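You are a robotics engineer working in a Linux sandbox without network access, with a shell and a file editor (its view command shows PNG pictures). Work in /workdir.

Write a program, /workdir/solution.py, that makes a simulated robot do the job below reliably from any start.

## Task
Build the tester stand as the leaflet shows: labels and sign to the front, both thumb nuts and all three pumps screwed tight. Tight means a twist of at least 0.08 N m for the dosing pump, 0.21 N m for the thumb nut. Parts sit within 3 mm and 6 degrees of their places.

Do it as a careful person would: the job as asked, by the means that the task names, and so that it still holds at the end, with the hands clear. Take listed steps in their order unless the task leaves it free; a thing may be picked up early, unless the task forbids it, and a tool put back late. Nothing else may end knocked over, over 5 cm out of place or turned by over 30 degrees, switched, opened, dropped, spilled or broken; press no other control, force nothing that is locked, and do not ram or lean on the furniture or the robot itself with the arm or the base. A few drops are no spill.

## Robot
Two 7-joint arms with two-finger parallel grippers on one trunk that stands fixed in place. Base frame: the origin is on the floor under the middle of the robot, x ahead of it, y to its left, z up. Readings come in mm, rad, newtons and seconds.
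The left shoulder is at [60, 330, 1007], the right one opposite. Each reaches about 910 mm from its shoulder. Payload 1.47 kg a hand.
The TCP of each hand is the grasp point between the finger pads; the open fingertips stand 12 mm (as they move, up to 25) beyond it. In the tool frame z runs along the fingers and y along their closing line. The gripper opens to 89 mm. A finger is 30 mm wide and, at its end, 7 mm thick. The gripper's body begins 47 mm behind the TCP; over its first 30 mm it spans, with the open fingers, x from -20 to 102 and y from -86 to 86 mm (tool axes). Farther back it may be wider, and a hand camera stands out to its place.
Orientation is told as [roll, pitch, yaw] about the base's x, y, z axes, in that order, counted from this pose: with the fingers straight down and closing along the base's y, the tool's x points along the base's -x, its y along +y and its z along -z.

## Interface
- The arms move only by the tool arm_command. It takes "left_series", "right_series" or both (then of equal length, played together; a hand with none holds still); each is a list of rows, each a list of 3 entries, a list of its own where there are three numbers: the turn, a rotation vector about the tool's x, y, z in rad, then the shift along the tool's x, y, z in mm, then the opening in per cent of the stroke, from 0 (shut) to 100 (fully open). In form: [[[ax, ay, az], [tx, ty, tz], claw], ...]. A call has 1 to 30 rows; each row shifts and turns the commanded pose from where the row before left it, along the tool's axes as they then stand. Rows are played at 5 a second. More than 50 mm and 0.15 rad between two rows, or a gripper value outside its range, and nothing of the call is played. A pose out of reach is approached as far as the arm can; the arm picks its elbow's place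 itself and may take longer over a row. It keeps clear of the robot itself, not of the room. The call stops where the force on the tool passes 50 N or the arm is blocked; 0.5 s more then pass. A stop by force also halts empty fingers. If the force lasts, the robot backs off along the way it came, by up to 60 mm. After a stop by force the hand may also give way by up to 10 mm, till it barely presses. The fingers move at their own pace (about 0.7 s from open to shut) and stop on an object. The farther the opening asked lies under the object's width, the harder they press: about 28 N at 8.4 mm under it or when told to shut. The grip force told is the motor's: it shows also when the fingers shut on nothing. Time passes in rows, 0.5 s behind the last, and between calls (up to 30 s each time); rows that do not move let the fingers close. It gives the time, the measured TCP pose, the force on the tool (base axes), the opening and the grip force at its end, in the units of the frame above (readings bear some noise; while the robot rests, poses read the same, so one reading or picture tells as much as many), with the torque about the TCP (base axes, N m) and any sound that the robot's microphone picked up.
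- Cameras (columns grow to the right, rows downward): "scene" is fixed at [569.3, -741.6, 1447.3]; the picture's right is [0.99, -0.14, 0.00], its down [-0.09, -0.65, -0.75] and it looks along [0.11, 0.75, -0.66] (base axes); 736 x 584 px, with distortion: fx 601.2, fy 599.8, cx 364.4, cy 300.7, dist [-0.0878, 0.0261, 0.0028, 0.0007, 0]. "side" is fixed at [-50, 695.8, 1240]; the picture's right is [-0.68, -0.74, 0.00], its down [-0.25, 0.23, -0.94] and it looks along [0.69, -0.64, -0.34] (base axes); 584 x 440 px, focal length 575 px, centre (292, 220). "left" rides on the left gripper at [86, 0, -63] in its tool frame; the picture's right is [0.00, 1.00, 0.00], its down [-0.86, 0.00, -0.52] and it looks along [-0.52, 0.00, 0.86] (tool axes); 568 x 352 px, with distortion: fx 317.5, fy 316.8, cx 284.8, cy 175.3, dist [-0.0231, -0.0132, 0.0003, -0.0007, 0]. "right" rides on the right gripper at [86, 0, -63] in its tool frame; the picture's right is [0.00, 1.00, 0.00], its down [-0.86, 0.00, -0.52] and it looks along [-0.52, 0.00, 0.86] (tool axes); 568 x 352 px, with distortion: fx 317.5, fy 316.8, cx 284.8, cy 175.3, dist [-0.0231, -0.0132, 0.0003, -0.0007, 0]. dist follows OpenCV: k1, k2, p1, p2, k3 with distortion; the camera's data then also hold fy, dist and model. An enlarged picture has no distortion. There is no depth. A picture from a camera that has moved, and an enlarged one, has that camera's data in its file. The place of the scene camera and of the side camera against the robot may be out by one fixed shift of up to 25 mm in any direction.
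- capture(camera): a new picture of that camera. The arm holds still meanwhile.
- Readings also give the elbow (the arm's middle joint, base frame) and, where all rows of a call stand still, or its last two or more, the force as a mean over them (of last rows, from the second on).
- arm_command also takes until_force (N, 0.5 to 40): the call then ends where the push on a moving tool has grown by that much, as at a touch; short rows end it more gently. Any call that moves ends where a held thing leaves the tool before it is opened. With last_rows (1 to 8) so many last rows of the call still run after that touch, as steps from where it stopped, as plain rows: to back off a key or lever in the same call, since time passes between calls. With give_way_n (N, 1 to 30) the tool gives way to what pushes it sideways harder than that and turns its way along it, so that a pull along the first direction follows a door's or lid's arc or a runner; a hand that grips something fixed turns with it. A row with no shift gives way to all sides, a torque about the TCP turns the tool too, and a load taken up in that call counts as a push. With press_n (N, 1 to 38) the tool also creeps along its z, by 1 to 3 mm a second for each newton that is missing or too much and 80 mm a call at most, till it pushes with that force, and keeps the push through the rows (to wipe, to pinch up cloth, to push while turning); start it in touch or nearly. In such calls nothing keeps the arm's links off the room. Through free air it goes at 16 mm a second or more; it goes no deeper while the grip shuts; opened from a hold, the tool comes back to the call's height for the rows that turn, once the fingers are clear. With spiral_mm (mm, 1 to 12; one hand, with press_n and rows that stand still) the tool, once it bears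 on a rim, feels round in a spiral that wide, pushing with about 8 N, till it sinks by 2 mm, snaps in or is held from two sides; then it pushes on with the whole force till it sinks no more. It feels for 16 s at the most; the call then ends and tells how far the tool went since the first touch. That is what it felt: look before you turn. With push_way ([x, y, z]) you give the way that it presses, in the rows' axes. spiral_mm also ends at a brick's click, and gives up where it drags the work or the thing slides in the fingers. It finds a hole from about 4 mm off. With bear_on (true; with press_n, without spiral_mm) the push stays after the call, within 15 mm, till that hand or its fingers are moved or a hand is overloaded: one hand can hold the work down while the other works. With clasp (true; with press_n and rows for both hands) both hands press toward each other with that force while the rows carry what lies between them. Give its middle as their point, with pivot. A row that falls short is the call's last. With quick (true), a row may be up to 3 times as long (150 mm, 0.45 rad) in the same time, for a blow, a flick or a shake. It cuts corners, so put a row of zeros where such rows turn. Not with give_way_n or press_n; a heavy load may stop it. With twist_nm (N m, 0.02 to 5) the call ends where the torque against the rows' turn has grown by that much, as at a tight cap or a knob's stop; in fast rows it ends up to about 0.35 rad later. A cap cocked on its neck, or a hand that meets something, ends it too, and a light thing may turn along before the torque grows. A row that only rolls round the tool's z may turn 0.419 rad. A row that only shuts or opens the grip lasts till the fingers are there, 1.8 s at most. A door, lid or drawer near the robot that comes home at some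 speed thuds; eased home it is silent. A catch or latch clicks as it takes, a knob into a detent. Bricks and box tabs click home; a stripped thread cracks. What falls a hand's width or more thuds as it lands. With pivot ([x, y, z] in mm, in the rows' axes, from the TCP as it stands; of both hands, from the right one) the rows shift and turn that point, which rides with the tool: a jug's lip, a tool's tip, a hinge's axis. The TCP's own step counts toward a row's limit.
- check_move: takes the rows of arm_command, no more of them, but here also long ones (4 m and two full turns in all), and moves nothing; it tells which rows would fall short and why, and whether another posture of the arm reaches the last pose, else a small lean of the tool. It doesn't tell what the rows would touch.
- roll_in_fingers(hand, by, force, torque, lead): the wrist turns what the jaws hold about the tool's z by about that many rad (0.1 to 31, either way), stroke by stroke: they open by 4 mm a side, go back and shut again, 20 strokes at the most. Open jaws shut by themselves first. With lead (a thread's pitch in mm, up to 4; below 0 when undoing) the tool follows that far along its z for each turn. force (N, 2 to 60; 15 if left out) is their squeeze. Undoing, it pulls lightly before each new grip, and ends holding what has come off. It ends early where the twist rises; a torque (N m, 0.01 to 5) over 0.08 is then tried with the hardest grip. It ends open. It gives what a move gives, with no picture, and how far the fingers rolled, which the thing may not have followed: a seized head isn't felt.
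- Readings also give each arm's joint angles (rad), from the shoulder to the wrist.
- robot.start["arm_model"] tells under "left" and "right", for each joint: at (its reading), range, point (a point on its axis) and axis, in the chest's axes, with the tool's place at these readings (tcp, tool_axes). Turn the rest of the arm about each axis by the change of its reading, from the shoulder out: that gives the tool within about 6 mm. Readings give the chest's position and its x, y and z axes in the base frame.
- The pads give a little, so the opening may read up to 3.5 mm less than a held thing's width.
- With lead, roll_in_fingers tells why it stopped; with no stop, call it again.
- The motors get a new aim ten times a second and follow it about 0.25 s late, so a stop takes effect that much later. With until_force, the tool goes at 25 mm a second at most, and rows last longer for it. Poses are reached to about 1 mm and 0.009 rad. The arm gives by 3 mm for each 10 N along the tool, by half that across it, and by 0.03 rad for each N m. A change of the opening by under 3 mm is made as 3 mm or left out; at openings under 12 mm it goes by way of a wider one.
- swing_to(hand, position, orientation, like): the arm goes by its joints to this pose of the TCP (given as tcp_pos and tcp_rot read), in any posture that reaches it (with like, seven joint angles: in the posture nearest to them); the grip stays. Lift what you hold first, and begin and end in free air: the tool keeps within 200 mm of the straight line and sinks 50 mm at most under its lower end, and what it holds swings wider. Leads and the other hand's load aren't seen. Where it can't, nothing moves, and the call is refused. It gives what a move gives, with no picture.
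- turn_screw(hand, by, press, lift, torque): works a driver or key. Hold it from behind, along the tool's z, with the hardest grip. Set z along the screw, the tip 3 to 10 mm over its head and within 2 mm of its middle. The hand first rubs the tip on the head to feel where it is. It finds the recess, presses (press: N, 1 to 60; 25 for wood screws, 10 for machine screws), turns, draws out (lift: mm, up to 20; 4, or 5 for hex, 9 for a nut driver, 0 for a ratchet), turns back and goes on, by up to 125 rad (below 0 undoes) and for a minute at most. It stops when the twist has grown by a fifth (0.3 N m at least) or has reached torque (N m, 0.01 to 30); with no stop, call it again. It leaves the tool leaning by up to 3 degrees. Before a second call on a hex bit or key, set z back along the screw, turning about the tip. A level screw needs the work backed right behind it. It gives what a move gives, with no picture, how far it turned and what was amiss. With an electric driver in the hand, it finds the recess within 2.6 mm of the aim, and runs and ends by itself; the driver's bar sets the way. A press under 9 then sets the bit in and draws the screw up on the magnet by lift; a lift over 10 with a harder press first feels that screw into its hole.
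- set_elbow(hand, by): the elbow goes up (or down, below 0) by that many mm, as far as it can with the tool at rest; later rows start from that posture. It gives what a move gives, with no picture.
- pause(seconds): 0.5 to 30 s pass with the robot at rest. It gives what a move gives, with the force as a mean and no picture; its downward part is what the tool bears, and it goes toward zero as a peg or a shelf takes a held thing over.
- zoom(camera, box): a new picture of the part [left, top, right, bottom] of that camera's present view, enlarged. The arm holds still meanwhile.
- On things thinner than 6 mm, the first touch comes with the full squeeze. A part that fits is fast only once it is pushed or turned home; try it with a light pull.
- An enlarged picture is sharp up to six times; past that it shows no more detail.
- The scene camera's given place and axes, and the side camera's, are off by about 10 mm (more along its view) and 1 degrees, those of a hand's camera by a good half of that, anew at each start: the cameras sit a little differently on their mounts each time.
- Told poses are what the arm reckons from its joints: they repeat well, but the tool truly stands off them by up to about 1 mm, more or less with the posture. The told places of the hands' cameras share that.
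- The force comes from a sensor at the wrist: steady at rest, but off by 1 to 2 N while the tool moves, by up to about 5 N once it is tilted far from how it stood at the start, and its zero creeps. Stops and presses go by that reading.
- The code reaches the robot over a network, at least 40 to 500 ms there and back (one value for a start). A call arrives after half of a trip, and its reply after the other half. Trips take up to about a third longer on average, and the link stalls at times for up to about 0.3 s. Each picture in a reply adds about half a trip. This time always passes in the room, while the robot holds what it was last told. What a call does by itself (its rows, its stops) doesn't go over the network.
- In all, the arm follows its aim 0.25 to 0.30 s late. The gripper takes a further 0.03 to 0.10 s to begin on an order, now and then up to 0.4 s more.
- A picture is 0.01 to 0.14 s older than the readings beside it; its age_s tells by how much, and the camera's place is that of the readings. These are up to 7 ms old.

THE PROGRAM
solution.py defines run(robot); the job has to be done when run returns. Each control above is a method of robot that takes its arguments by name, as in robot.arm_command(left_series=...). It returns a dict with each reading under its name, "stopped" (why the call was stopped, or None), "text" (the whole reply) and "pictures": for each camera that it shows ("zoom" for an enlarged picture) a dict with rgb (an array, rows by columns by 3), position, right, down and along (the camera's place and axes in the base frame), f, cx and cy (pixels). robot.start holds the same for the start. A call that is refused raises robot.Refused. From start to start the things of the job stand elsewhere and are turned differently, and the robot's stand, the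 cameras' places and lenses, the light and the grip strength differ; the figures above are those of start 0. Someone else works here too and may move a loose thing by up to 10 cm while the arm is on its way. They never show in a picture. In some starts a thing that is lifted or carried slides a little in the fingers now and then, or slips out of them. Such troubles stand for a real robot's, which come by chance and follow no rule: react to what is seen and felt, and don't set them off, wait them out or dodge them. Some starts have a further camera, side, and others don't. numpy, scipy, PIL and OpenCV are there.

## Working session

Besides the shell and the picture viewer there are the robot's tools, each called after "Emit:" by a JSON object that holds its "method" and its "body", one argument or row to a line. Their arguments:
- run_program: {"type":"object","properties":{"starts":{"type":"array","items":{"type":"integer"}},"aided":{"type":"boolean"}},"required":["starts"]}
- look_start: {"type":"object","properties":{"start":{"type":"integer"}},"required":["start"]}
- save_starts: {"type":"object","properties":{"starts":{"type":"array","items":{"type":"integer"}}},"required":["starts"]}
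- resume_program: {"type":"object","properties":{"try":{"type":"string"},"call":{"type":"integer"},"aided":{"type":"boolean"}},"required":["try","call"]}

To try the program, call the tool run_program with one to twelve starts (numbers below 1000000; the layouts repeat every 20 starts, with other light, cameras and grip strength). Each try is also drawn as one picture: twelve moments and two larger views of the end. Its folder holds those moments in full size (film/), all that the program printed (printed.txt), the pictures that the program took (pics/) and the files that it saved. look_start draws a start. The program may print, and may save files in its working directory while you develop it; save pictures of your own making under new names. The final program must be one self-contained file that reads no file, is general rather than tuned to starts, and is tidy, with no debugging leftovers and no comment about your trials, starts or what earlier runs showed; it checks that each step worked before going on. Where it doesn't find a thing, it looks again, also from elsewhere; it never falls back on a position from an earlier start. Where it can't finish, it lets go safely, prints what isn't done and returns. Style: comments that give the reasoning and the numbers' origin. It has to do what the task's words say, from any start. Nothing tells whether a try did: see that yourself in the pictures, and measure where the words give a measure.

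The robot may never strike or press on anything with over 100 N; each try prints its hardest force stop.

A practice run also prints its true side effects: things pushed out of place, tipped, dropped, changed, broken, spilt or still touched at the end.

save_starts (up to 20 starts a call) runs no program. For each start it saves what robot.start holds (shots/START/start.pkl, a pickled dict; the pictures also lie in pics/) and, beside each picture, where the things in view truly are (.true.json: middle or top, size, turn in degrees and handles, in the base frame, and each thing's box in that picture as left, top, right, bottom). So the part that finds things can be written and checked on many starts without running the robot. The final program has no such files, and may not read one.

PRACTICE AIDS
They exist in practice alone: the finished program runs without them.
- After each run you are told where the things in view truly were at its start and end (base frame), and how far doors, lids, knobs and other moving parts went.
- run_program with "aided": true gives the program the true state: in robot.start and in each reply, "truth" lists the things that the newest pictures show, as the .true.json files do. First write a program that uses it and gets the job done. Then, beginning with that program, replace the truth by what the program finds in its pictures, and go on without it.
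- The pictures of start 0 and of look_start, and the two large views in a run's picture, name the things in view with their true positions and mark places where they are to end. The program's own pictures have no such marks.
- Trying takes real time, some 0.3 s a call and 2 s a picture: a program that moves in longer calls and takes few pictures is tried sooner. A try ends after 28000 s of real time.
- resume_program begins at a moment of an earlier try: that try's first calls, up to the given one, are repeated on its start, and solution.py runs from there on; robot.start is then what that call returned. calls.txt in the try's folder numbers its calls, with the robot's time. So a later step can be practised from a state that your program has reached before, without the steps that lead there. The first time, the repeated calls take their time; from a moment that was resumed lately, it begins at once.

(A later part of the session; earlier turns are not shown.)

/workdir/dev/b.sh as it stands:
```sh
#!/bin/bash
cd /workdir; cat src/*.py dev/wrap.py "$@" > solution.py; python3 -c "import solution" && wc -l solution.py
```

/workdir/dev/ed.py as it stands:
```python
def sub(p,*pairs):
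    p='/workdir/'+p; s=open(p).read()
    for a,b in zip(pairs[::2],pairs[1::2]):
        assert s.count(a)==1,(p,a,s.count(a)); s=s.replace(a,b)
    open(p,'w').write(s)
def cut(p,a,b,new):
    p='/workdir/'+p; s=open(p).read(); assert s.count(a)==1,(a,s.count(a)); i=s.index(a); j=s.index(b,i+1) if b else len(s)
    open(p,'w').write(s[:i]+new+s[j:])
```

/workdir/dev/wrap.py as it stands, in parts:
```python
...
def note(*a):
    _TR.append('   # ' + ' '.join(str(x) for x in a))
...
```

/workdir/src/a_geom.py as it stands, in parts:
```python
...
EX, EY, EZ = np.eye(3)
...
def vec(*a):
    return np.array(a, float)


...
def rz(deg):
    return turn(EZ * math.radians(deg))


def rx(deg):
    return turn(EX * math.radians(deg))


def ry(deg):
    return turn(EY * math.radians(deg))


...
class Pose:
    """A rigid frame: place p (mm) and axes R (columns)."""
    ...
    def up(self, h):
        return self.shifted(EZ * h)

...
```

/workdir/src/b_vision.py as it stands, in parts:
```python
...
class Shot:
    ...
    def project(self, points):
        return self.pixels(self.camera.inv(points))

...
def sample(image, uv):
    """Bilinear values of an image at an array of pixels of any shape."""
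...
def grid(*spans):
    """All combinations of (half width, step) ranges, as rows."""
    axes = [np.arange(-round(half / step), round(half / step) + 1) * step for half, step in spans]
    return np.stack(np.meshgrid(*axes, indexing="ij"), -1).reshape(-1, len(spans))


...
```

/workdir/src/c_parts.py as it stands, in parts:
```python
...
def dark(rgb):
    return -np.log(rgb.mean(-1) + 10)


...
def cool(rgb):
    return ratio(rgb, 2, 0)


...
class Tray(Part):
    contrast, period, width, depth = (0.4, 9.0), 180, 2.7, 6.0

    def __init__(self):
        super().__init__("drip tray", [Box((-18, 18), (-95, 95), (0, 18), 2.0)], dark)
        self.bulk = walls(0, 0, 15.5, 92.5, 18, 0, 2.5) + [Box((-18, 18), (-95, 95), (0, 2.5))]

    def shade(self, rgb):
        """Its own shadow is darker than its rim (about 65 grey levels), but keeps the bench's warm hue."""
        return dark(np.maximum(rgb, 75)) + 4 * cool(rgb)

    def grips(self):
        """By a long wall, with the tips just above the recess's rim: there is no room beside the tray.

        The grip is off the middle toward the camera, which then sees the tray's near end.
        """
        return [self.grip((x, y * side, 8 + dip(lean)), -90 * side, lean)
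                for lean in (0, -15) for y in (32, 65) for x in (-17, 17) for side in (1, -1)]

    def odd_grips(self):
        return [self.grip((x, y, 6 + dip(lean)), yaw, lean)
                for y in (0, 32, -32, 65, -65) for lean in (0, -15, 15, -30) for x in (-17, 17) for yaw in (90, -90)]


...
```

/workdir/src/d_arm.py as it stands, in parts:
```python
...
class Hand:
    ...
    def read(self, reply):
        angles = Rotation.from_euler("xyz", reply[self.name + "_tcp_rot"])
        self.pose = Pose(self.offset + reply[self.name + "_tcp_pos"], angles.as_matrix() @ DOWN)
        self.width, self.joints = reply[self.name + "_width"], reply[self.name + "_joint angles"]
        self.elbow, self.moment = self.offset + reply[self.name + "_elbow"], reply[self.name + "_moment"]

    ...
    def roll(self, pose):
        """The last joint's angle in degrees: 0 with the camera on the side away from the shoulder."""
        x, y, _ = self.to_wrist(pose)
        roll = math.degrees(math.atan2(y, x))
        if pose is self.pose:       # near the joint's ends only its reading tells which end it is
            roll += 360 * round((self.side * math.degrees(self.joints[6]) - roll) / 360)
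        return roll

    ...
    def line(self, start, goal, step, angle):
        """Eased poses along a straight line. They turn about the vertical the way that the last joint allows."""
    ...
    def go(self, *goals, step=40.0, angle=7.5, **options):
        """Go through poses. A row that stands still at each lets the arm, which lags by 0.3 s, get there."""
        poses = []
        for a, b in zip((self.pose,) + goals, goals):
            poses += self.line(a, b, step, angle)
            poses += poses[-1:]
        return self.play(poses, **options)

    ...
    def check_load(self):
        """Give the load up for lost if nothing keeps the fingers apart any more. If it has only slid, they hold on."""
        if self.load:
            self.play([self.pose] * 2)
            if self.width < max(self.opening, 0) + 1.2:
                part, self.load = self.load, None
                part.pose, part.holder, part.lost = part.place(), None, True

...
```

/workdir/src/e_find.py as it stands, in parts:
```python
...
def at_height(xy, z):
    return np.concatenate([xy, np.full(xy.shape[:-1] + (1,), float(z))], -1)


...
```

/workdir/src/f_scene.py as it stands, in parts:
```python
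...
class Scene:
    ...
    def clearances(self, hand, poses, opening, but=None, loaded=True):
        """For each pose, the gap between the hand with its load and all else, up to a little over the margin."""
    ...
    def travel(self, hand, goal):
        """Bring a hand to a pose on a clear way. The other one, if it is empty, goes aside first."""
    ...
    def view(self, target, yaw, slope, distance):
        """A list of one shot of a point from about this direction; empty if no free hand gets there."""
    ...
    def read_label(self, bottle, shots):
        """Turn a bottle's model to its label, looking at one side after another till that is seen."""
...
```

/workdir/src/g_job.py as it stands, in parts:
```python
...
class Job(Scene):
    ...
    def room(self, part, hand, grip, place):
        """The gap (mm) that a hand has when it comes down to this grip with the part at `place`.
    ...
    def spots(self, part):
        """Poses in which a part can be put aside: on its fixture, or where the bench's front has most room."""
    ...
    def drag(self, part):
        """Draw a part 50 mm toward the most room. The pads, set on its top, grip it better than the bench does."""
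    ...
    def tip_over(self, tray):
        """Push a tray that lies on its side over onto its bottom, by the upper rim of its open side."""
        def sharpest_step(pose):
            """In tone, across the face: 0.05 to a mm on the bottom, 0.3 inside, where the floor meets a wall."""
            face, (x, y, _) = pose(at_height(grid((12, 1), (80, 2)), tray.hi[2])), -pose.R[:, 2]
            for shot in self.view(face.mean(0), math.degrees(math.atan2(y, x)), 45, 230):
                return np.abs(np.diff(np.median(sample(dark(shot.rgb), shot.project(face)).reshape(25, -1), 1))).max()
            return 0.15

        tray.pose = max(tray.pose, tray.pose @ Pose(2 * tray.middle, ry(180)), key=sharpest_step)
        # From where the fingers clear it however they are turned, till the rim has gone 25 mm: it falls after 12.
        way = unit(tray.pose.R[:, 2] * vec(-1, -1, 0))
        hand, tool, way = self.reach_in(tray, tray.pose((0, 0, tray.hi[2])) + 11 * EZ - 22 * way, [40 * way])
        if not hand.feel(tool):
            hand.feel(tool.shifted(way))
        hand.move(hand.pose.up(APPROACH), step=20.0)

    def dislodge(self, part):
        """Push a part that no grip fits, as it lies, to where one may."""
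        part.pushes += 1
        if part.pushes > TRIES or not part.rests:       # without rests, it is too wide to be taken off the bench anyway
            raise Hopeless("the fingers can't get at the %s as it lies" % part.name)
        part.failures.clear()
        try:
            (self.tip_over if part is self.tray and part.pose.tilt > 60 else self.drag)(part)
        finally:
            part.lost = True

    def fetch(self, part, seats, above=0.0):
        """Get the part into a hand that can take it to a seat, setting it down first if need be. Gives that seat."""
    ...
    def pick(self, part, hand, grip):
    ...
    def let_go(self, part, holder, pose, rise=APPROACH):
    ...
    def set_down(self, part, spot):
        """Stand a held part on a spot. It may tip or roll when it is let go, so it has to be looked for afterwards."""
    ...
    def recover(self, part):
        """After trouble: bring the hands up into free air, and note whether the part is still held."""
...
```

```bash
cd /workdir; cat src/f_scene.py; cat dev/x33.py; cat dev/res.py
```

```text
# --------------------------------------------------------------------------------------------
# The bench: what stands where, how the hands get about, and where they look
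# --------------------------------------------------------------------------------------------

MARGIN = 15.0           # kept from everything on free paths; the arm strays by a few mm at speed
FRONT = 500.0           # the bench's front edge
BENCH = 740.0           # the bench's height as a first guess; the survey measures it under the base


def hand_solids(width):
    """The gripper with its camera and wrist, in the tool's frame, measured on pictures of it."""
    half, tip = width / 2, tip_reach(width)
    span = max(60, half + 42)
    solids = [Box((-20, 20), (-span, span), (-78, -40)), Box((20, 102), (-25, 25), (-100, -47)),
              Box((-53, 53), (-60, 60), (-150, -78)), Rod(0, 0, 55, (-250, -150))]
    for s in (1, -1):
        for low, high, thickness in ((0, 6, 9), (6, 40, 16), (40, 50, 27), (50, 64, 40)):
            solids.append(Box((-15, 15), (s * half, s * (half + thickness)), (tip - high, tip - low)))
    return solids


@functools.lru_cache(maxsize=None)
def hand_points(width):
    """Points on the hand: close on the fingers' ends, which pass walls of 3.5 mm, wider apart elsewhere."""
    return np.concatenate([surface([s], 3.2 if s.hi[2] > 0 else 9.0) for s in hand_solids(width)])


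class Scene:
    def __init__(self, robot):
        self.hands = [Hand(robot, "left"), Hand(robot, "right")]
        self.bench = BENCH
        self.base, self.tray, self.plate, self.sign = Base(), Tray(), Plate(), Sign()
        self.bottles = {"yellow": Bottle("yellow", yellow), "green": Bottle("green", green),
                        "orange": Bottle("orange", orange)}
        self.nuts = [Nut("thumb nut") for _ in STUDS]
        self.pumps = [Pump("dosing pump") for _ in POCKETS]
        # In the order in which they are looked for: a large part hides a small one of its colour.
        self.parts = [self.sign, *self.bottles.values(), self.plate, self.tray, *self.pumps, *self.nuts]
        self.fixtures, self.parked = [], set()

    def things(self):
        return [p for p in [self.base] + self.parts if p.pose is not None and not p.lost] + self.fixtures

    def stand(self):
        return [self.base] + [p for p in self.parts if p.holder is self.base and not p.lost]

    def other(self, hand):
        return self.hands[hand is self.hands[0]]

    # Keeping clear

    def obstacles(self, hand, but=None):
        """What a hand may run into. The far end of the bench isn't surveyed, so it counts as taken."""
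        room = Thing("room", [Box((FRONT - 20, 1500), (-1000, 1000), (self.bench - 40, self.bench)),
                              Box((890, 1500), (-1000, 1000), (0, 1500))], pose=Pose())
        things = [t for t in self.things() if t.holder is not hand and t is not but] + [room]
        other = self.other(hand)
        if other in self.parked or other.load not in (None, but):       # else it will go aside first
            forearm = other.pose(-WRIST * EZ) - other.elbow
            axes = turn(unit(np.cross(EZ, forearm)) * math.acos(unit(forearm)[2]))
            arm = Rod(0, 0, 75, (0, np.linalg.norm(forearm) + 50))
            things += [Thing("other hand", hand_solids(other.width), pose=other.pose),
                       Thing("other arm", [arm], pose=Pose(other.elbow, axes))]
        return things

    def clearances(self, hand, poses, opening, but=None, loaded=True):
        """For each pose, the gap between the hand with its load and all else, up to a little over the margin."""
        cloud = hand_points(round(opening))
        if hand.load and loaded:
            cloud = np.concatenate([cloud, hand.load.pose(surface(hand.load.solids, 6.0))])
        points = np.array([pose(cloud) for pose in poses])
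        gaps = np.full(len(poses), MARGIN + 5)
        lows, highs = points.min(1), points.max(1)
        for thing in self.obstacles(hand, but):
            corners = thing.place()(thing.corners)
            low, high = corners.min(0) - MARGIN - 5, corners.max(0) + MARGIN + 5
            for i in np.flatnonzero(((highs > low) & (lows < high)).all(1)):
                near = points[i][((points[i] > low) & (points[i] < high)).all(1)]
                if len(near):
                    gaps[i] = min(gaps[i], thing.distance(near).min())
        return gaps

    def route(self, hand, goal):
        """Poses to go through to a goal: the cheapest way that keeps the margin, over things or before them."""
        start, opening = hand.pose, hand.width if hand.load else max(hand.width, hand.opening)

        def cost(way):
            """Its length, which counts the more, the farther a load would fall and the nearer the edge that is."""
            points = np.array([pose(hand.foot()) for pose in (start,) + way])
            x, _, z = (points[1:] + points[:-1]).T / 2
            # A thing that falls over ends up to its own height and some 60 mm away.
            risk = (z - self.bench) / 50 + np.maximum(FRONT + 60 + hand.load.hi[2] - x, 0) / 25 if hand.load else 0 * x
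            return np.linalg.norm(np.diff(points, axis=0), axis=1) @ (1 + risk)

        ways = [(goal,)]
        for rise in (0, 25, 55, 100, 160):
            top = max(start.p[2], goal.p[2]) + rise
            for lane in (900, 650, 610, 570, 480):
                out, before = (Pose((min(p.p[0], lane), p.p[1], top), p.R) for p in (start, goal))
                ways.append((out, before, goal))
                if hand.load and not rise:
                    # Away from the edge first, or low along the lane and up only before the goal.
                    for first in (out, out.shifted(EX * np.clip(before.p[0] - out.p[0], 0, 70))):
                        ways.append((first, before, goal))
                        for lower in np.arange(top - start.p[2], 20, -25):
                            ways.append((first.up(-lower), before.up(-lower), before, goal))
        ends = self.clearances(hand, [start, hand.eased(goal)], opening)
        best, best_way = -MARGIN / 2, None
        for way in sorted(ways, key=cost):
            poses = [p for a, b in zip((start,) + way, way) for p in hand.line(a, b, 18.0, 9.0)]
            if not (hand.flipped or all(map(hand.reaches, poses[1:]))):
                continue
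            # The ends may lie closer to things than the margin; it is asked for by degrees from there.
            needed = np.full(len(poses), MARGIN)
            for end, gap in zip((start, goal), ends):
                away = np.array([np.linalg.norm(p.p - end.p) + angle_between(p, end) for p in poses])
                needed = np.minimum(needed, gap - 1 + 0.2 * away)
            spare = (self.clearances(hand, poses, opening) - needed).min()
            if spare > best:
                best, best_way = spare, way
            if spare >= 0:
                break
        if best_way is None:
            raise Trouble("the %s hand has no clear way" % hand.name)
        return best_way

    def travel(self, hand, goal):
        """Bring a hand to a pose on a clear way. The other one, if it is empty, goes aside first."""
        if not self.other(hand).load:
            self.park(self.other(hand))
        if not hand.load and (hand.flipped or max(abs(hand.joints[0]), abs(hand.joints[2])) > 1.9):
            self.park(hand)
        tight = self.clearances(hand, [hand.eased(goal)], hand.width if hand.load else hand.opening)[0] < MARGIN / 2
        for first in (True, False):
            self.parked.discard(hand)
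            try:
                return hand.move(*self.route(hand, goal), step=12.0 if tight else 30.0 if hand.load else 45.0)
            except Trouble as trouble:
                if not (first and hand.flipped and SHORT_OF in str(trouble)):
                    raise
                self.park(hand)

    def park(self, hand):
        """To the hand's own side, before the bench and above the tallest part.

        The first and third joint wind up against each other when the upper arm passes the vertical,
        till one is at its end. Here there is room to unwind them, and to bring a flipped wrist back.
        """
        if hand not in self.parked:
            rest = Pose(hand.shoulder + vec(420, 70 * hand.side, 15), hand_axes(180))
            hand.move(*self.route(hand, Pose(rest.p, hand.pose.R) if hand.flipped else rest), step=45.0)
            if hand.flipped or abs(hand.joints[2]) > 1.0 or angle_between(hand.pose, rest) > 5:
                hand.swing(rest)
            self.parked.add(hand)

    # Looking

    def view(self, target, yaw, slope, distance):
        """A list of one shot of a point from about this direction; empty if no free hand gets there."""
        hands = [hand for hand in self.hands if not hand.load]
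        hands.sort(key=lambda hand: np.linalg.norm(hand.shoulder - target) + 150 * (hand in self.parked))
        for off in (0, 15, -15, 30, -30):
            for hand in hands:
                pose = hand.viewpoint(target, yaw + off, slope, distance)
                if hand.manages(pose, 0.0, EZ) and self.clearances(hand, [pose], STROKE)[0] > MARGIN:
                    hand.opening = STROKE
                    try:
                        self.travel(hand, pose)
                    except Trouble:
                        continue
                    return [hand.look()]
        return []

    def calibrate_on_base(self, hand, earlier):
        """Calibrate a hand's camera on three views of the base, and give these. The first hand has to find it too."""
        side, told, known = hand.side, hand.mount, self.base.pose
        for y in (0, 90, -90):      # from the middle of the bench, then from either side of that
            hand.mount = told
            hand.move(hand.viewpoint(vec(690, y, BENCH + 30), 0, 33, 300))
            views = [hand.look()]
            find_fingers(hand, [earlier] + views)
            found = [(1, known)] if known else candidates(views, self.base, [Pose((0, 0, BENCH))], [], BENCH)
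            if found:
                self.base.pose = found[0][1]
                for point, yaw, slope in (((-15, 0, 30), 150, 14), ((-10, 20 * side, 30), -100, 33)):
                    hand.move(hand.viewpoint(self.base.pose(point), yaw * side + y / 9, slope, 260))
                    views.append(hand.look())
                if calibrate(hand, views, self.base, []) > SURE:
                    return views
        raise Trouble("the base can't be made out")

    def survey(self):
        """Find the base, calibrate both hand cameras on it, and find the parts.

        Nothing is known yet, so these views are all from above the height of the tallest part.
        """
        shots = []
        for hand in self.hands:
            pose = hand.viewpoint(vec(630, 290 * hand.side, BENCH + 50), 12 * hand.side, 44, 380)
            hand.swing(pose)
            hand.move(pose)
            shots.append(hand.look())
        for hand, earlier in zip(self.hands, shots[:2]):
            first = self.base.pose
            views = self.calibrate_on_base(hand, earlier)
            if first:
                # The arms may differ by 4 mm on where the base is. All places are kept as the first one has them.
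                hand.rebase(first.p - self.base.pose.p, shots + views)
                self.base.pose = first
            own_side = hand.viewpoint(vec(640, 290 * hand.side, BENCH + 50), 100 * hand.side, 25, 330)
            hand.move(hand.pose.shifted(vec(-60, 0, 60)), own_side)
            shots += [views[1], hand.look()]
            self.park(hand)
        self.bench = self.base.pose.p[2]
        for part in self.parts:
            part.pose = find(shots, part, self.things(), self.bench)
            part.lost = part.pose is None
        for part in self.parts:
            if part.lost:
                self.locate(part)
        self.set_fixtures()
        for bottle in self.bottles.values():
            self.read_label(bottle, shots)

    def set_fixtures(self):
        """The plate's rest, the sign's holder and the pumps' rack lie under the parts that come in them."""
        for part in self.parts:
            part.home = part.pose
        row = sorted((pump.pose.p for pump in self.pumps), key=lambda p: p[1])
        along = row[-1] - row[0]
        rack = Pose(np.mean(row, 0), rz(math.degrees(math.atan2(-along[0], along[1]))))
        self.fixtures = [
            Thing("rest", [Box((-27, 27), (-122, 122), (-16, -12)), Box((-24, 24), (100, 108), (-12, 0)),
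                           Box((-24, 24), (-108, -100), (-12, 0))], pose=self.plate.pose),
            Thing("holder", [Box((-12, 12), (-90, 90), (-6, 22)), Box((-12, 12), (-100, 100), (-6, 0))],
                  pose=self.sign.pose),
            Thing("rack", [Box((-20, 20), (-100, 100), (-92, 0)), Box((-20, 20), (-116, 116), (-92, -86))], pose=rack)]

    def locate(self, part):
        """Find a part anew, however it lies: round its last place, then along the bench, then from other sides."""
        spots = [vec(640, y, self.bench) for y in (-400, -200, 0, 200, 400)]
        if part.pose is not None:
            last = vec(*part.place()(part.middle)[:2], self.bench)
            spots = [last] + sorted(spots, key=lambda p: np.linalg.norm(p - last))
        part.holder, part.pose, part.lost = None, None, True
        if isinstance(part, Bottle):
            part.label.drawn = False
        # On the bench, on the base or another low thing, on top of the stand, or in its fixture.
        stances = [stance.up(self.bench + height) for height in (0, FLOOR, SHOULDER + 5) for stance in part.stances]
        stances += [Pose((0, 0, self.bench + part.fixture))] * (part.fixture > 0)
        rounds = ((0, 35, 380), (100, 25, 350)), ((-50, 40, 300), (160, 15, 300)), ((30, 60, 300), (-90, 30, 300))
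        for sides, spot in itertools.product(rounds, spots):
            side, others, tried = 1 if spot[1] > 0 else -1, self.things(), []
            shots = [shot for yaw, slope, distance in sides for shot in self.view(spot, yaw * side, slope, distance)]
            for _, rough in candidates(shots, part, stances, others, self.bench) if shots else []:
                known = any(np.linalg.norm(rough(part.middle) - middle) < 60 for middle in tried)
                if len(tried) == 3 or known or overlap(part, rough, others) > 0.4:
                    continue
                tried.append(rough(part.middle))
                rough = find_fallen(shots, part, rough, others, self.bench)
                if rough is None:
                    continue
                # From afar, neither its height nor which way up it lies is sure.
                part.pose, part.lost = rough, False
                distance = 170 + 0.4 * np.linalg.norm(part.hi - part.lo)
                closer = [shot for yaw in (60, -60, 170) for shot in self.view(rough(part.middle), yaw, 35, distance)]
                part.pose = find_fallen(closer + shots[:3 - len(closer)], part, rough, others, self.bench)
                part.lost = part.pose is None
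                if not part.lost:
                    if isinstance(part, Bottle):
                        self.read_label(part, closer)
                    return
        part.pose = None
        raise Hopeless("the %s is nowhere to be seen" % part.name)

    def read_label(self, bottle, shots):
        """Turn a bottle's model to its label, looking at one side after another till that is seen."""
        bottle.label.drawn = False
        sides = [bottle.pose.R @ rz(90 * k) @ EX for k in range(4)]
        for yaw in sorted((math.degrees(math.atan2(y, x)) for x, y, _ in sides), key=abs) + [None]:
            if face_label(shots, bottle, self.things(), self.bench):
                bottle.label.drawn = True
                return
            if yaw is not None:
                closer = self.view(bottle.pose((0, 0, 50)), yaw, 45, 240)
                if closer:
                    home_in(closer, bottle, bottle.pose, np.linspace(-12, 12, 7), self.things())
                shots = shots + closer
        raise Trouble("the label of the %s can't be seen" % bottle.name)
def _noscrew(self, part, seat):
    if part.holder in self.hands:
        self.leave_on_thread(part, seat, part.thread.start, APPROACH); self.check(part)
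Job.screw = _noscrew
_loc = Scene.locate
def _loc2(self, part):
    _loc(self, part); _print('[%d] found' % _N[0], part.name, part.pose, np.round(part.pose.R[:, 2], 1))
Scene.locate = _loc2
TRIES=6
def experiment(job):
    part=[p for p in job.parts if p.lost][0]
    try:
        if isinstance(part,Nut):
            y=126 if any(q.holder is job.base for q in job.nuts) else -126
            job.persist(part,job.fit_nut,[Pose((ROW, y, SHOULDER + 5), rz(yaw)) for yaw in sorted(range(-180, 180, 30), key=abs)])
        else:
            job.persist(*[s for s in job.steps() if s[0] is part][0])
        _print('DONE')
    except Hopeless as e: print(e)
# usage: res.py RUN CHECKPOINT experiment.py   -> builds solution.py for resume_program, prints the call number
import sys,pickle,base64,subprocess,re
run,ck,exp=sys.argv[1],sys.argv[2],sys.argv[3]
CK=pickle.load(open(f'/workdir/runs/{run}/loc.pkl','rb')) if ck[0]=='L' else pickle.load(open(f'/workdir/runs/{run}/log.pkl','rb'))[1]
ck=int(ck.lstrip('L'))
n,st=CK[ck]
s0=pickle.load(open('/workdir/shots/0/start.pkl','rb'))
start={k:v for k,v in s0.items() if k.endswith(('tcp_pos','tcp_rot','wrist_force','moment','width','elbow','angles')) or k=='chest position'}
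start['pictures']={h:{k:[float(x) for x in s0['pictures'][h][k]] for k in('position','right','down','along')} for h in('left','right')}
src=open('/workdir/dev/com3.py').read(); ss=src[src.index('def setstate'):src.index('_C={}')]
import numpy as np
def plain(x):
    if isinstance(x,np.ndarray): return x.tolist()
    if isinstance(x,dict): return {k:plain(v) for k,v in x.items()}
    if isinstance(x,(list,tuple)): return [plain(v) for v in x]
    if isinstance(x,np.generic): return x.item()
    return x
open('/tmp/res_extra.py','w').write(f'''
_ST={plain(st)!r}
_ST['offs']=[np.array(o) for o in _ST.get('offs',[[0.,0,0]]*2)]
_START={plain(start)!r}
{ss}
def _run(spy):
    spy.start=_START
    job=Job(spy); setstate(job,_ST)
    r=spy.pause(seconds=0.5)
    for h in job.hands: h.read(r)
    experiment(job)
'''+open(exp).read())
subprocess.run(['/workdir/dev/b.sh','/tmp/res_extra.py']); print('resume',run,'call',n, [c[0] for c in CK])
```

```bash
cd /workdir; cat src/a_geom.py src/d_arm.py
```

```text
"""Build the tester stand.

The leaflet's steps: the drip tray into the front recess; the bottles into their pockets, yellow, green and
orange from the left, labels to the front; the locking plate over their necks; a thumb nut onto each stud;
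a pump onto each bottle, nozzle to the front; the sign into the rear slot.

The seats leave about 1 mm of play and the cameras' told places are off by more than that, so the hand cameras
are calibrated on the base first, and each part is measured against the stand while it is held. Parts are found
by their colour, then by fitting the edges of simple models. Each step is checked by touch and by sight; after
trouble the part is looked for anew and the step is done again. Lengths are in mm and angles in degrees.
"""

import collections
import functools
import itertools
import math
from typing import NamedTuple

import cv2
import numpy as np
from scipy.optimize import linprog
from scipy.spatial.transform import Rotation

EX, EY, EZ = np.eye(3)
DOWN = np.diag([-1.0, 1.0, -1.0])      # tool axes at roll = pitch = yaw = 0


def vec(*a):
    return np.array(a, float)


def unit(v):
    return v / (np.linalg.norm(v, axis=-1, keepdims=True) + 1e-12)


def turn(rotvec):
    return Rotation.from_rotvec(rotvec).as_matrix()


def turn_of(R):
    return Rotation.from_matrix(R).as_rotvec()


def rz(deg):
    return turn(EZ * math.radians(deg))


def rx(deg):
    return turn(EX * math.radians(deg))


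def ry(deg):
    return turn(EY * math.radians(deg))


def wrap(deg, period=360.0):
    return (deg + period / 2) % period - period / 2


class Pose:
    """A rigid frame: place p (mm) and axes R (columns)."""

    def __init__(self, p=(0, 0, 0), R=None):
        self.p = np.array(p, float)
        self.R = np.eye(3) if R is None else np.array(R, float)

    def __matmul__(self, other):
        return Pose(self.R @ other.p + self.p, self.R @ other.R)

    def __call__(self, points):
        return np.asarray(points, float) @ self.R.T + self.p

    @property
    def inv(self):
        return Pose(-self.R.T @ self.p, self.R.T)

    @property
    def yaw(self):
        return math.degrees(math.atan2(-self.R[0, 1], self.R[1, 1]))

    @property
    def tilt(self):
        return math.degrees(math.acos(min(1.0, abs(self.R[2, 2]))))

    def shifted(self, d):
        return Pose(self.p + d, self.R)

    def up(self, h):
        return self.shifted(EZ * h)

    def drawn(self, h):
        """A tool's pose, moved up by h in the plane of its pads: along what lies between them."""
        return self.shifted(h * unit(EZ - self.R[2, 1] * self.R[:, 1]))

    def nudged(self, d):
        """Shifted by d[:3] and turned about its own origin by d[3:], both in the parent's axes."""
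        return Pose(self.p + d[:3], turn(d[3:]) @ self.R)


def angle_between(a, b):
    """The turn from one pose to another, in degrees."""
    return math.degrees(np.linalg.norm(turn_of(a.R.T @ b.R)))


def hand_axes(yaw, lean=0.0):
    """Tool axes for a yaw and a lean about the closing line; a positive lean lowers the camera's side."""
    return rz(yaw) @ ry(-lean) @ DOWN


# --------------------------------------------------------------------------------------------
# One arm
# --------------------------------------------------------------------------------------------

STROKE = 88.8           # full opening, as it reads
WRIST = 247.0           # from the TCP back to the sixth joint's axis (arm model)
WRIST_OFFSET = 76.0     # from that axis sideways to the seventh joint's (arm model)
REACH = 646.0           # upper arm plus forearm are 648.7 in the arm model; the elbow must not go straight
NEAREST = 180.0         # nor may it fold up fully
ROLL_LIMIT = 168.0      # the last joint ends at 175 degrees
SHORT_OF = "it fell short of its pose"


class Trouble(Exception):
    """A step did not go as it should. The message says what was seen or felt."""


class Hopeless(Exception):
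    """Trouble that another try will not mend."""


class Hand:
    """An arm with its gripper and camera. Moves are given as poses and sent as rows from the measured pose."""

    def __init__(self, robot, name):
        self.robot, self.name, self.side = robot, name, 1 if name == "left" else -1
        self.shoulder = vec(*robot.start["chest position"]) + vec(60, 330 * self.side, 0)
        self.offset = np.zeros(3)       # added to the told place, so that both arms agree on where things are
        self.read(robot.start)
        self.opening, self.load = STROKE, None
        self.idle = 0.0                 # what the torque about the vertical read before the last grip: its zero creeps
        picture = robot.start["pictures"][name]
        axes = np.array([picture["right"], picture["down"], picture["along"]], float).T
        self.mount = self.pose.inv @ Pose(picture["position"], Rotation.from_matrix(axes).as_matrix())

    def read(self, reply):
        angles = Rotation.from_euler("xyz", reply[self.name + "_tcp_rot"])
        self.pose = Pose(self.offset + reply[self.name + "_tcp_pos"], angles.as_matrix() @ DOWN)
        self.width, self.joints = reply[self.name + "_width"], reply[self.name + "_joint angles"]
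        self.elbow, self.moment = self.offset + reply[self.name + "_elbow"], reply[self.name + "_moment"]

    def rebase(self, shift, shots):
        """Shift all that this arm has told and will tell about its place."""
        self.offset, self.shoulder, self.pose = self.offset + shift, self.shoulder + shift, self.pose.shifted(shift)
        for shot in shots:
            shot.tool = shot.tool.shifted(shift * (shot.hand is self))

    def look(self):
        return Shot(self.robot.capture(camera=self.name)["pictures"][self.name], self)

    # Reach. The shoulder's three joints meet in a point, so all depends on the way from there to the wrist.

    def to_wrist(self, pose):
        """That way, in the tool's axes."""
        return pose.R.T @ (pose.p - self.shoulder) - WRIST * EZ

    def stretch(self, pose):
        """How far apart the shoulder and the forearm's end have to be."""
        x, y, z = self.to_wrist(pose)
        return math.hypot(z, math.hypot(x, y) - WRIST_OFFSET)

    def roll(self, pose):
        """The last joint's angle in degrees: 0 with the camera on the side away from the shoulder."""
        x, y, _ = self.to_wrist(pose)
        roll = math.degrees(math.atan2(y, x))
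        if pose is self.pose:       # near the joint's ends only its reading tells which end it is
            roll += 360 * round((self.side * math.degrees(self.joints[6]) - roll) / 360)
        return roll

    @property
    def flipped(self):
        """Whether the wrist has bent over to its other side, where `roll` and `stretch` don't hold."""
        return self.joints[5] < 0 or abs(self.joints[4]) > 2

    def reaches(self, pose):
        return NEAREST <= self.stretch(pose) <= REACH + 0.5 and abs(self.roll(pose)) <= ROLL_LIMIT

    def foot(self):
        """The point that has to keep to its path, in the tool's frame: the load's foot, or the fingertips."""
        return self.load.pose(self.load.foot) if self.load else EZ * tip_reach(self.width)

    def eased(self, pose, about=None):
        """The pose, tipped toward the shoulder by as little as it takes to come within reach (30 degrees at most).

        It tips about a point in the tool's frame, the foot if none is given.
        """
        if self.stretch(pose) <= REACH:
            return pose
        about = pose(self.foot() if about is None else about)
        axis = unit(np.cross(pose(-WRIST * EZ) - self.shoulder, EZ))
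        low, high, best = 0.0, math.radians(30), pose
        for _ in range(9):
            tip = turn(axis * (low + high) / 2)
            tipped = Pose(about + tip @ (pose.p - about), tip @ pose.R)
            if self.stretch(tipped) <= REACH:
                high, best = (low + high) / 2, tipped
            else:
                low = (low + high) / 2
        return best

    def manages(self, pose, play, about):
        """Whether the arm comes to a pose with the tool tipped by no more than `play` degrees."""
        eased = self.eased(pose, about)
        return self.reaches(eased) and angle_between(pose, eased) <= play

    # Moves

    def line(self, start, goal, step, angle):
        """Eased poses along a straight line. They turn about the vertical the way that the last joint allows."""
        _, _, qz, qw = Rotation.from_matrix(goal.R @ start.R.T).as_quat()
        twist = 2 * math.degrees(math.atan2(qz, qw))
        if not self.flipped:
            twist += 360 * round((self.roll(goal) - self.roll(start) - twist) / 360)
        rest = turn_of(start.R.T @ rz(-twist) @ goal.R)
        n = max(np.linalg.norm(goal.p - start.p) / step, math.hypot(twist, math.degrees(np.linalg.norm(rest))) / angle)
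        shares = np.linspace(0, 1, max(1, math.ceil(n)) + 1)[1:]
        return [self.eased(Pose(start.p + (goal.p - start.p) * t, rz(twist * t) @ start.R @ turn(rest * t)))
                for t in shares]

    def play(self, poses, **options):
        """Send poses as rows, 30 to a call. Gives the reason if the arm stopped."""
        claw, rows = 100 * min(max(self.opening / STROKE, 0), 1), []
        for a, b in zip([self.pose] + poses, poses):
            spin, shift = turn_of(a.R.T @ b.R), a.R.T @ (b.p - a.p)
            limit = 0.41 if np.abs(spin[:2]).max() < 1e-6 else 0.148        # of a row, as is the 50 mm
            n = max(1, math.ceil(max(np.linalg.norm(spin) / limit, np.linalg.norm(shift) / 49)))
            rows += [[(spin / n).tolist(), (turn(-spin * k / n) @ shift / n).tolist(), claw] for k in range(n)]
        for first in range(0, len(rows), 30):
            reply = self.robot.arm_command(**{self.name + "_series": rows[first:first + 30]}, **options)
            self.read(reply)
            if reply["stopped"] or "out of reach" in reply["text"]:
                return reply["stopped"] or SHORT_OF
        return None

    def go(self, *goals, step=40.0, angle=7.5, **options):
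        """Go through poses. A row that stands still at each lets the arm, which lags by 0.3 s, get there."""
        poses = []
        for a, b in zip((self.pose,) + goals, goals):
            poses += self.line(a, b, step, angle)
            poses += poses[-1:]
        return self.play(poses, **options)

    def move(self, *goals, **pace):
        """Go where nothing should be in the way."""
        stopped = self.go(*goals, **pace)
        if stopped:
            raise Trouble("the %s hand stopped: %s" % (self.name, stopped))

    def settle(self, goal, tolerance=0.6):
        """Go to a pose. Friction in the joints leaves about 0.5 mm by chance, so a miss is tried again.

        A miss of over 2.5 mm means that something is in the way, and trying again would press on it.
        """
        goal, point = self.eased(goal), self.foot()
        self.move(goal, step=15.0)
        for _ in range(3):
            if not tolerance < np.linalg.norm(goal(point) - self.pose(point)) < 2.5:
                break
            self.move(goal)

    def feel(self, goal, force=4.0):
        """Go to a pose gently; True if something is in the way.

        The force reading wavers in motion and ends some moves in free air, so a touch counts only if a
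        second, slower try from 2 mm back ends at the same place.
        """
        way, last, step = unit(goal.p - self.pose.p), None, 4.0
        for _ in range(8):
            stopped = self.go(goal, step=step, until_force=force)
            if not stopped:
                return False
            if "as was asked" not in stopped:
                raise Trouble("the %s hand stopped: %s" % (self.name, stopped))
            if last is not None and (self.pose.p - last) @ way < 1.0:
                break
            last, step = self.pose.p, 2.0
            self.move(self.pose.shifted(-2 * way))
        return True

    def press(self, force, **options):
        """Push straight down."""
        self.play([self.pose] * 3, press_n=force, push_way=(self.pose.R.T @ -EZ).tolist(), **options)

    def twist(self, degrees, pace, wait=0, **options):
        """Turn the tool clockwise about its own axis, `pace` degrees to a row, after `wait` rows that stand still."""
        n = max(1, math.ceil(abs(degrees) / pace))
        rows = [0] * wait + [*range(1, n + 1), n]
        return self.play([self.pose @ Pose(R=rz(degrees * k / n)) for k in rows], **options)

    def check_load(self):
        """Give the load up for lost if nothing keeps the fingers apart any more. If it has only slid, they hold on."""
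        if self.load:
            self.play([self.pose] * 2)
            if self.width < max(self.opening, 0) + 1.2:
                part, self.load = self.load, None
                part.pose, part.holder, part.lost = part.place(), None, True

    def set_opening(self, opening):
        self.opening = opening
        self.play([self.pose])

    def swing(self, goal):
        """Go to a pose by the joints, into the posture with the elbow up in which `roll` and `stretch` hold."""
        x, y, _ = goal.p - self.shoulder
        like = [-self.side * math.atan2(y, x), 0.2, 0.0, 1.6, 0.0, 1.3, self.side * math.radians(self.roll(goal))]
        angles = Rotation.from_matrix(goal.R @ DOWN).as_euler("xyz")
        try:
            self.read(self.robot.swing_to(hand=self.name, position=(goal.p - self.offset).tolist(),
                                          orientation=angles.tolist(), like=like))
        except self.robot.Refused as refusal:
            raise Trouble("the %s arm can't swing there: %s" % (self.name, refusal))

    def viewpoint(self, target, yaw, slope, distance):
        """The tool pose from which the camera looks at a point, `slope` degrees off straight down."""
        axes = hand_axes(yaw, slope - 31)       # the camera is tipped 31 degrees toward the fingers
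        return Pose(target - axes @ (self.mount.p + distance * self.mount.R[:, 2]), axes)
```

```bash
cd /workdir; cat > /tmp/e1.py <<'EOF'
exec(open('/workdir/dev/ed.py').read())
sub('/workdir/src/c_parts.py',
'''    contrast, period, width, depth = (0.4, 9.0), 180, 2.7, 6.0

''','''    contrast, period, width, depth = (0.4, 9.0), 180, 2.7, 6.0
    flipped = Pose((0, 0, 18), ry(180))
    plain = 0.12        # between the sharpest step across its bottom, 0.05, and across its inside, about 0.3

''',
'''        return dark(np.maximum(rgb, 75)) + 4 * cool(rgb)

''','''        return dark(np.maximum(rgb, 75)) + 4 * cool(rgb)

    def sharpest_step(self, shots, pose):
        """In tone, to a mm, across what is its open side in this pose. Its outline doesn't tell which side that is."""
        face = pose(at_height(grid((12, 1), (80, 2)), self.hi[2]))
        profiles = [np.median(sample(dark(shot.rgb), shot.project(face)).reshape(25, -1), 1) for shot in shots]
        return np.abs(np.diff(profiles)).max() if shots else self.plain

''')
sub('/workdir/src/f_scene.py',
'''                        self.read_label(part, closer)
                    return
''','''                        self.read_label(part, closer)
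                    if part is self.tray and part.pose.tilt < 30 and part.sharpest_step(closer, part.pose) < part.plain:
                        part.pose = part.pose @ part.flipped
                    return
''')
cut('/workdir/src/g_job.py','''        def sharpest_step(pose):''','''        # From where the fingers clear it''',
'''        def openness(pose):
            x, y, _ = -pose.R[:, 2]
            return tray.sharpest_step(self.view(pose(tray.hi * EZ), math.degrees(math.atan2(y, x)), 45, 230), pose)

        tray.pose = max(tray.pose, tray.pose @ tray.flipped, key=openness)
''')
sub('/workdir/src/g_job.py',
'''    def dislodge(self, part):
''','''    def turn_over(self, tray):
        """Take a tray that lies upside down across its width, near an end, and lay it on its bottom.

        The wrist turns it by 120 degrees. Then its far end stands on the bench, and it turns on between the pads
        while the hand comes down in an arc about that end.
        """
        tray.width = 2 * tray.hi[0]
        grip, ends = tray.grip((0, 70, 2), -90, 120), (tray.pose, tray.pose @ Pose(R=rz(180)))
        arc = [tray.grip(rx(rise) @ vec(0, 165, 2) - 95 * EY, -90, rise) for rise in (60, 50, 40, 30, 20, 10, 4)]
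        holds = [(hand, end) for hand in self.hands for end in ends if self.room(tray, hand, grip, end) > 1.5]
        for spot, (hand, end) in itertools.product(self.spots(tray), holds):
            poses = [spot @ tool for tool in arc]
            swing = hand.line((end @ grip).up(200), poses[0], 18.0, 9.0)
            if all(map(hand.reaches, swing + poses)) and self.clearances(hand, poses, tray.opening, tray).min() > 5:
                break
        else:
            return self.drag(tray)
        note("turn over", hand.name, end @ grip, "to", poses[0], [round(hand.roll(p)) for p in swing + poses])
        tray.pose = end
        self.pick(tray, hand, grip)
        try:
            self.travel(hand, poses[0].up(20))
        except Trouble:
            hand.check_load()
            if hand.load:
                self.set_down(tray, end)
            raise
        hand.go(*poses, step=15.0, until_force=15.0)
        self.let_go(tray, None, spot)

    def dislodge(self, part):
''',
'''        try:
            (self.tip_over if part is self.tray and part.pose.tilt > 60 else self.drag)(part)
        finally:
            part.lost = True
''','''        try:
            if part is not self.tray or part.pose.R[2, 2] > 0.5:
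                self.drag(part)
            elif part.pose.tilt > 60:
                self.tip_over(part)
            else:
                self.turn_over(part)
        finally:
            part.lost, self.tray.width = True, Tray.width
''')
EOF
cat dev/ed.py; python3 /tmp/e1.py; diff -r src dev/old/src_081; python3 dev/res.py 082_start158 L0 dev/x33.py
```

```text
def sub(p,*pairs):
    p='/workdir/'+p; s=open(p).read()
    for a,b in zip(pairs[::2],pairs[1::2]):
        assert s.count(a)==1,(p,a,s.count(a)); s=s.replace(a,b)
    open(p,'w').write(s)
def cut(p,a,b,new):
    p='/workdir/'+p; s=open(p).read(); assert s.count(a)==1,(a,s.count(a)); i=s.index(a); j=s.index(b,i+1) if b else len(s)
    open(p,'w').write(s[:i]+new+s[j:])
2405 solution.py
resume 082_start158 call 38 [38, 59, 78, 98, 121, 143, 163, 184, 207]Traceback (most recent call last):
  File "/tmp/e1.py", line 2, in <module>
    sub('/workdir/src/c_parts.py',
    ~~~^^^^^^^^^^^^^^^^^^^^^^^^^^^
    '''    contrast, period, width, depth = (0.4, 9.0), 180, 2.7, 6.0
    ^^^^^^^^^^^^^^^^^^^^^^^^^^^^^^^^^^^^^^^^^^^^^^^^^^^^^^^^^^^^^^^^^
    ...<15 lines>...
    
    
    ''')
    ^^^^
  File "<string>", line 2, in sub
FileNotFoundError: [Errno 2] No such file or directory: '/workdir//workdir/src/c_parts.py'
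```

```bash
cd /workdir; sed -i "s#'/workdir/src/#'src/#" /tmp/e1.py; python3 - <<'EOF'
s=open('/tmp/e1.py').read()
a='''        self.pick(tray, hand, grip)
        try:
            self.travel(hand, poses[0].up(20))
        except Trouble:
            hand.check_load()
'''
b='''        try:
            self.pick(tray, hand, grip)
            self.travel(hand, poses[0].up(20))
        except Trouble:
            self.recover(tray)
'''
assert a in s
open('/tmp/e1.py','w').write(s.replace(a,b))
EOF
python3 /tmp/e1.py; diff -r src dev/old/src_081 | head -120; python3 dev/res.py 082_start158 L0 dev/x33.py
```

```text
diff -r src/c_parts.py dev/old/src_081/c_parts.py
161,162d160
<     flipped = Pose((0, 0, 18), ry(180))
<     plain = 0.12        # between the sharpest step across its bottom, 0.05, and across its inside, about 0.3
171,176d168
< 
<     def sharpest_step(self, shots, pose):
<         """In tone, to a mm, across what is its open side in this pose. Its outline doesn't tell which side that is."""
<         face = pose(at_height(grid((12, 1), (80, 2)), self.hi[2]))
<         profiles = [np.median(sample(dark(shot.rgb), shot.project(face)).reshape(25, -1), 1) for shot in shots]
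<         return np.abs(np.diff(profiles)).max() if shots else self.plain
diff -r src/f_scene.py dev/old/src_081/f_scene.py
274,275d273
<                     if part is self.tray and part.pose.tilt < 30 and part.sharpest_step(closer, part.pose) < part.plain:
<                         part.pose = part.pose @ part.flipped
diff -r src/g_job.py dev/old/src_081/g_job.py
112,114c112,117
<         def openness(pose):
<             x, y, _ = -pose.R[:, 2]
<             return tray.sharpest_step(self.view(pose(tray.hi * EZ), math.degrees(math.atan2(y, x)), 45, 230), pose)
---
>         def sharpest_step(pose):
>             """In tone, across the face: 0.05 to a mm on the bottom, 0.3 inside, where the floor meets a wall."""
>             face, (x, y, _) = pose(at_height(grid((12, 1), (80, 2)), tray.hi[2])), -pose.R[:, 2]
>             for shot in self.view(face.mean(0), math.degrees(math.atan2(y, x)), 45, 230):
>                 return np.abs(np.diff(np.median(sample(dark(shot.rgb), shot.project(face)).reshape(25, -1), 1))).max()
>             return 0.15
116c119
<         tray.pose = max(tray.pose, tray.pose @ tray.flipped, key=openness)
---
>         tray.pose = max(tray.pose, tray.pose @ Pose(2 * tray.middle, ry(180)), key=sharpest_step)
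124,153d126
<     def turn_over(self, tray):
<         """Take a tray that lies upside down across its width, near an end, and lay it on its bottom.
< 
<         The wrist turns it by 120 degrees. Then its far end stands on the bench, and it turns on between the pads
<         while the hand comes down in an arc about that end.
<         """
<         tray.width = 2 * tray.hi[0]
<         grip, ends = tray.grip((0, 70, 2), -90, 120), (tray.pose, tray.pose @ Pose(R=rz(180)))
<         arc = [tray.grip(rx(rise) @ vec(0, 165, 2) - 95 * EY, -90, rise) for rise in (60, 50, 40, 30, 20, 10, 4)]
<         holds = [(hand, end) for hand in self.hands for end in ends if self.room(tray, hand, grip, end) > 1.5]
<         for spot, (hand, end) in itertools.product(self.spots(tray), holds):
<             poses = [spot @ tool for tool in arc]
<             swing = hand.line((end @ grip).up(200), poses[0], 18.0, 9.0)
<             if all(map(hand.reaches, swing + poses)) and self.clearances(hand, poses, tray.opening, tray).min() > 5:
<                 break
<         else:
<             return self.drag(tray)
<         note("turn over", hand.name, end @ grip, "to", poses[0], [round(hand.roll(p)) for p in swing + poses])
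<         tray.pose = end
<         try:
<             self.pick(tray, hand, grip)
<             self.travel(hand, poses[0].up(20))
<         except Trouble:
<             self.recover(tray)
<             if hand.load:
<                 self.set_down(tray, end)
<             raise
<         hand.go(*poses, step=15.0, until_force=15.0)
<         self.let_go(tray, None, spot)
< 
161,166c134
<             if part is not self.tray or part.pose.R[2, 2] > 0.5:
<                 self.drag(part)
<             elif part.pose.tilt > 60:
<                 self.tip_over(part)
<             else:
<                 self.turn_over(part)
---
>             (self.tip_over if part is self.tray and part.pose.tilt > 60 else self.drag)(part)
168c136
<             part.lost, self.tray.width = True, Tray.width
---
>             part.lost = True
2447 solution.py
resume 082_start158 call 38 [38, 59, 78, 98, 121, 143, 163, 184, 207]
```

Emit:
{"method": "resume_program", "body": {
  "try": "082_start158",
  "call": 38
}}

```text
start 158: the program ran to its end; ended at 269 s after 56 calls; force stops 0; side effects: none; picture: runs/083_start158/film.png
truly, at the start (base frame, mm): tester bottle middle [576.0, 302.0, 792.0], turned -68.0 degrees; tester bottle middle [596.0, 429.0, 792.0], turned -122.0 degrees; tester bottle middle [544.0, 205.0, 792.0], turned -102.0 degrees; locking plate middle [685.0, 330.0, 758.0], turned -90.0 degrees; drip tray middle [676.0, -307.0, 749.0], turned -82.0 degrees; tester sign middle [770.0, 290.0, 841.0], turned -90.0 degrees; dosing pump middle [748.0, -230.0, 812.0], turned -90.0 degrees; dosing pump middle [748.0, -300.0, 812.0], turned -90.0 degrees; dosing pump middle [748.0, -370.0, 812.0], turned -90.0 degrees; thumb nut middle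 [580.0, -207.0, 748.0], turned -108.0 degrees; thumb nut middle [555.0, -351.0, 748.0], turned -68.0 degrees
truly, at the end (base frame, mm): tester bottle middle [576.0, 302.0, 792.0], turned -68.0 degrees; tester bottle middle [596.0, 429.0, 792.0], turned -122.0 degrees; tester bottle middle [544.0, 205.0, 792.0], turned -102.0 degrees; locking plate middle [685.0, 330.0, 758.0], turned -90.0 degrees; drip tray middle [659.0, 1.0, 763.0], turned -90.0 degrees; tester sign middle [770.0, 290.0, 841.0], turned -90.0 degrees; dosing pump middle [748.0, -230.0, 812.0], turned -90.0 degrees; dosing pump middle [748.0, -300.0, 812.0], turned -90.0 degrees; dosing pump middle [748.0, -370.0, 812.0], turned -90.0 degrees; thumb nut middle [580.0, -207.0, 748.0], turned -108.0 degrees; thumb nut middle [555.0, -351.0, 748.0], turned -68.0 degrees; tester stand base middle [700.0, 0.0, 801.0], turned -90.0 degrees; leaflet middle [950.0, -56.0, 873.0], turned -88.0 degrees
[14] found drip tray (584.3, -44.9, 759.2; yaw 0.5, tilt 0.3) [-0. -0. -1.]
[38] found drip tray (551.3, -28.0, 741.0; yaw -0.4, tilt 0.2) [0. 0. 1.]
DONE
calls 56 shots 14 wall 156
```

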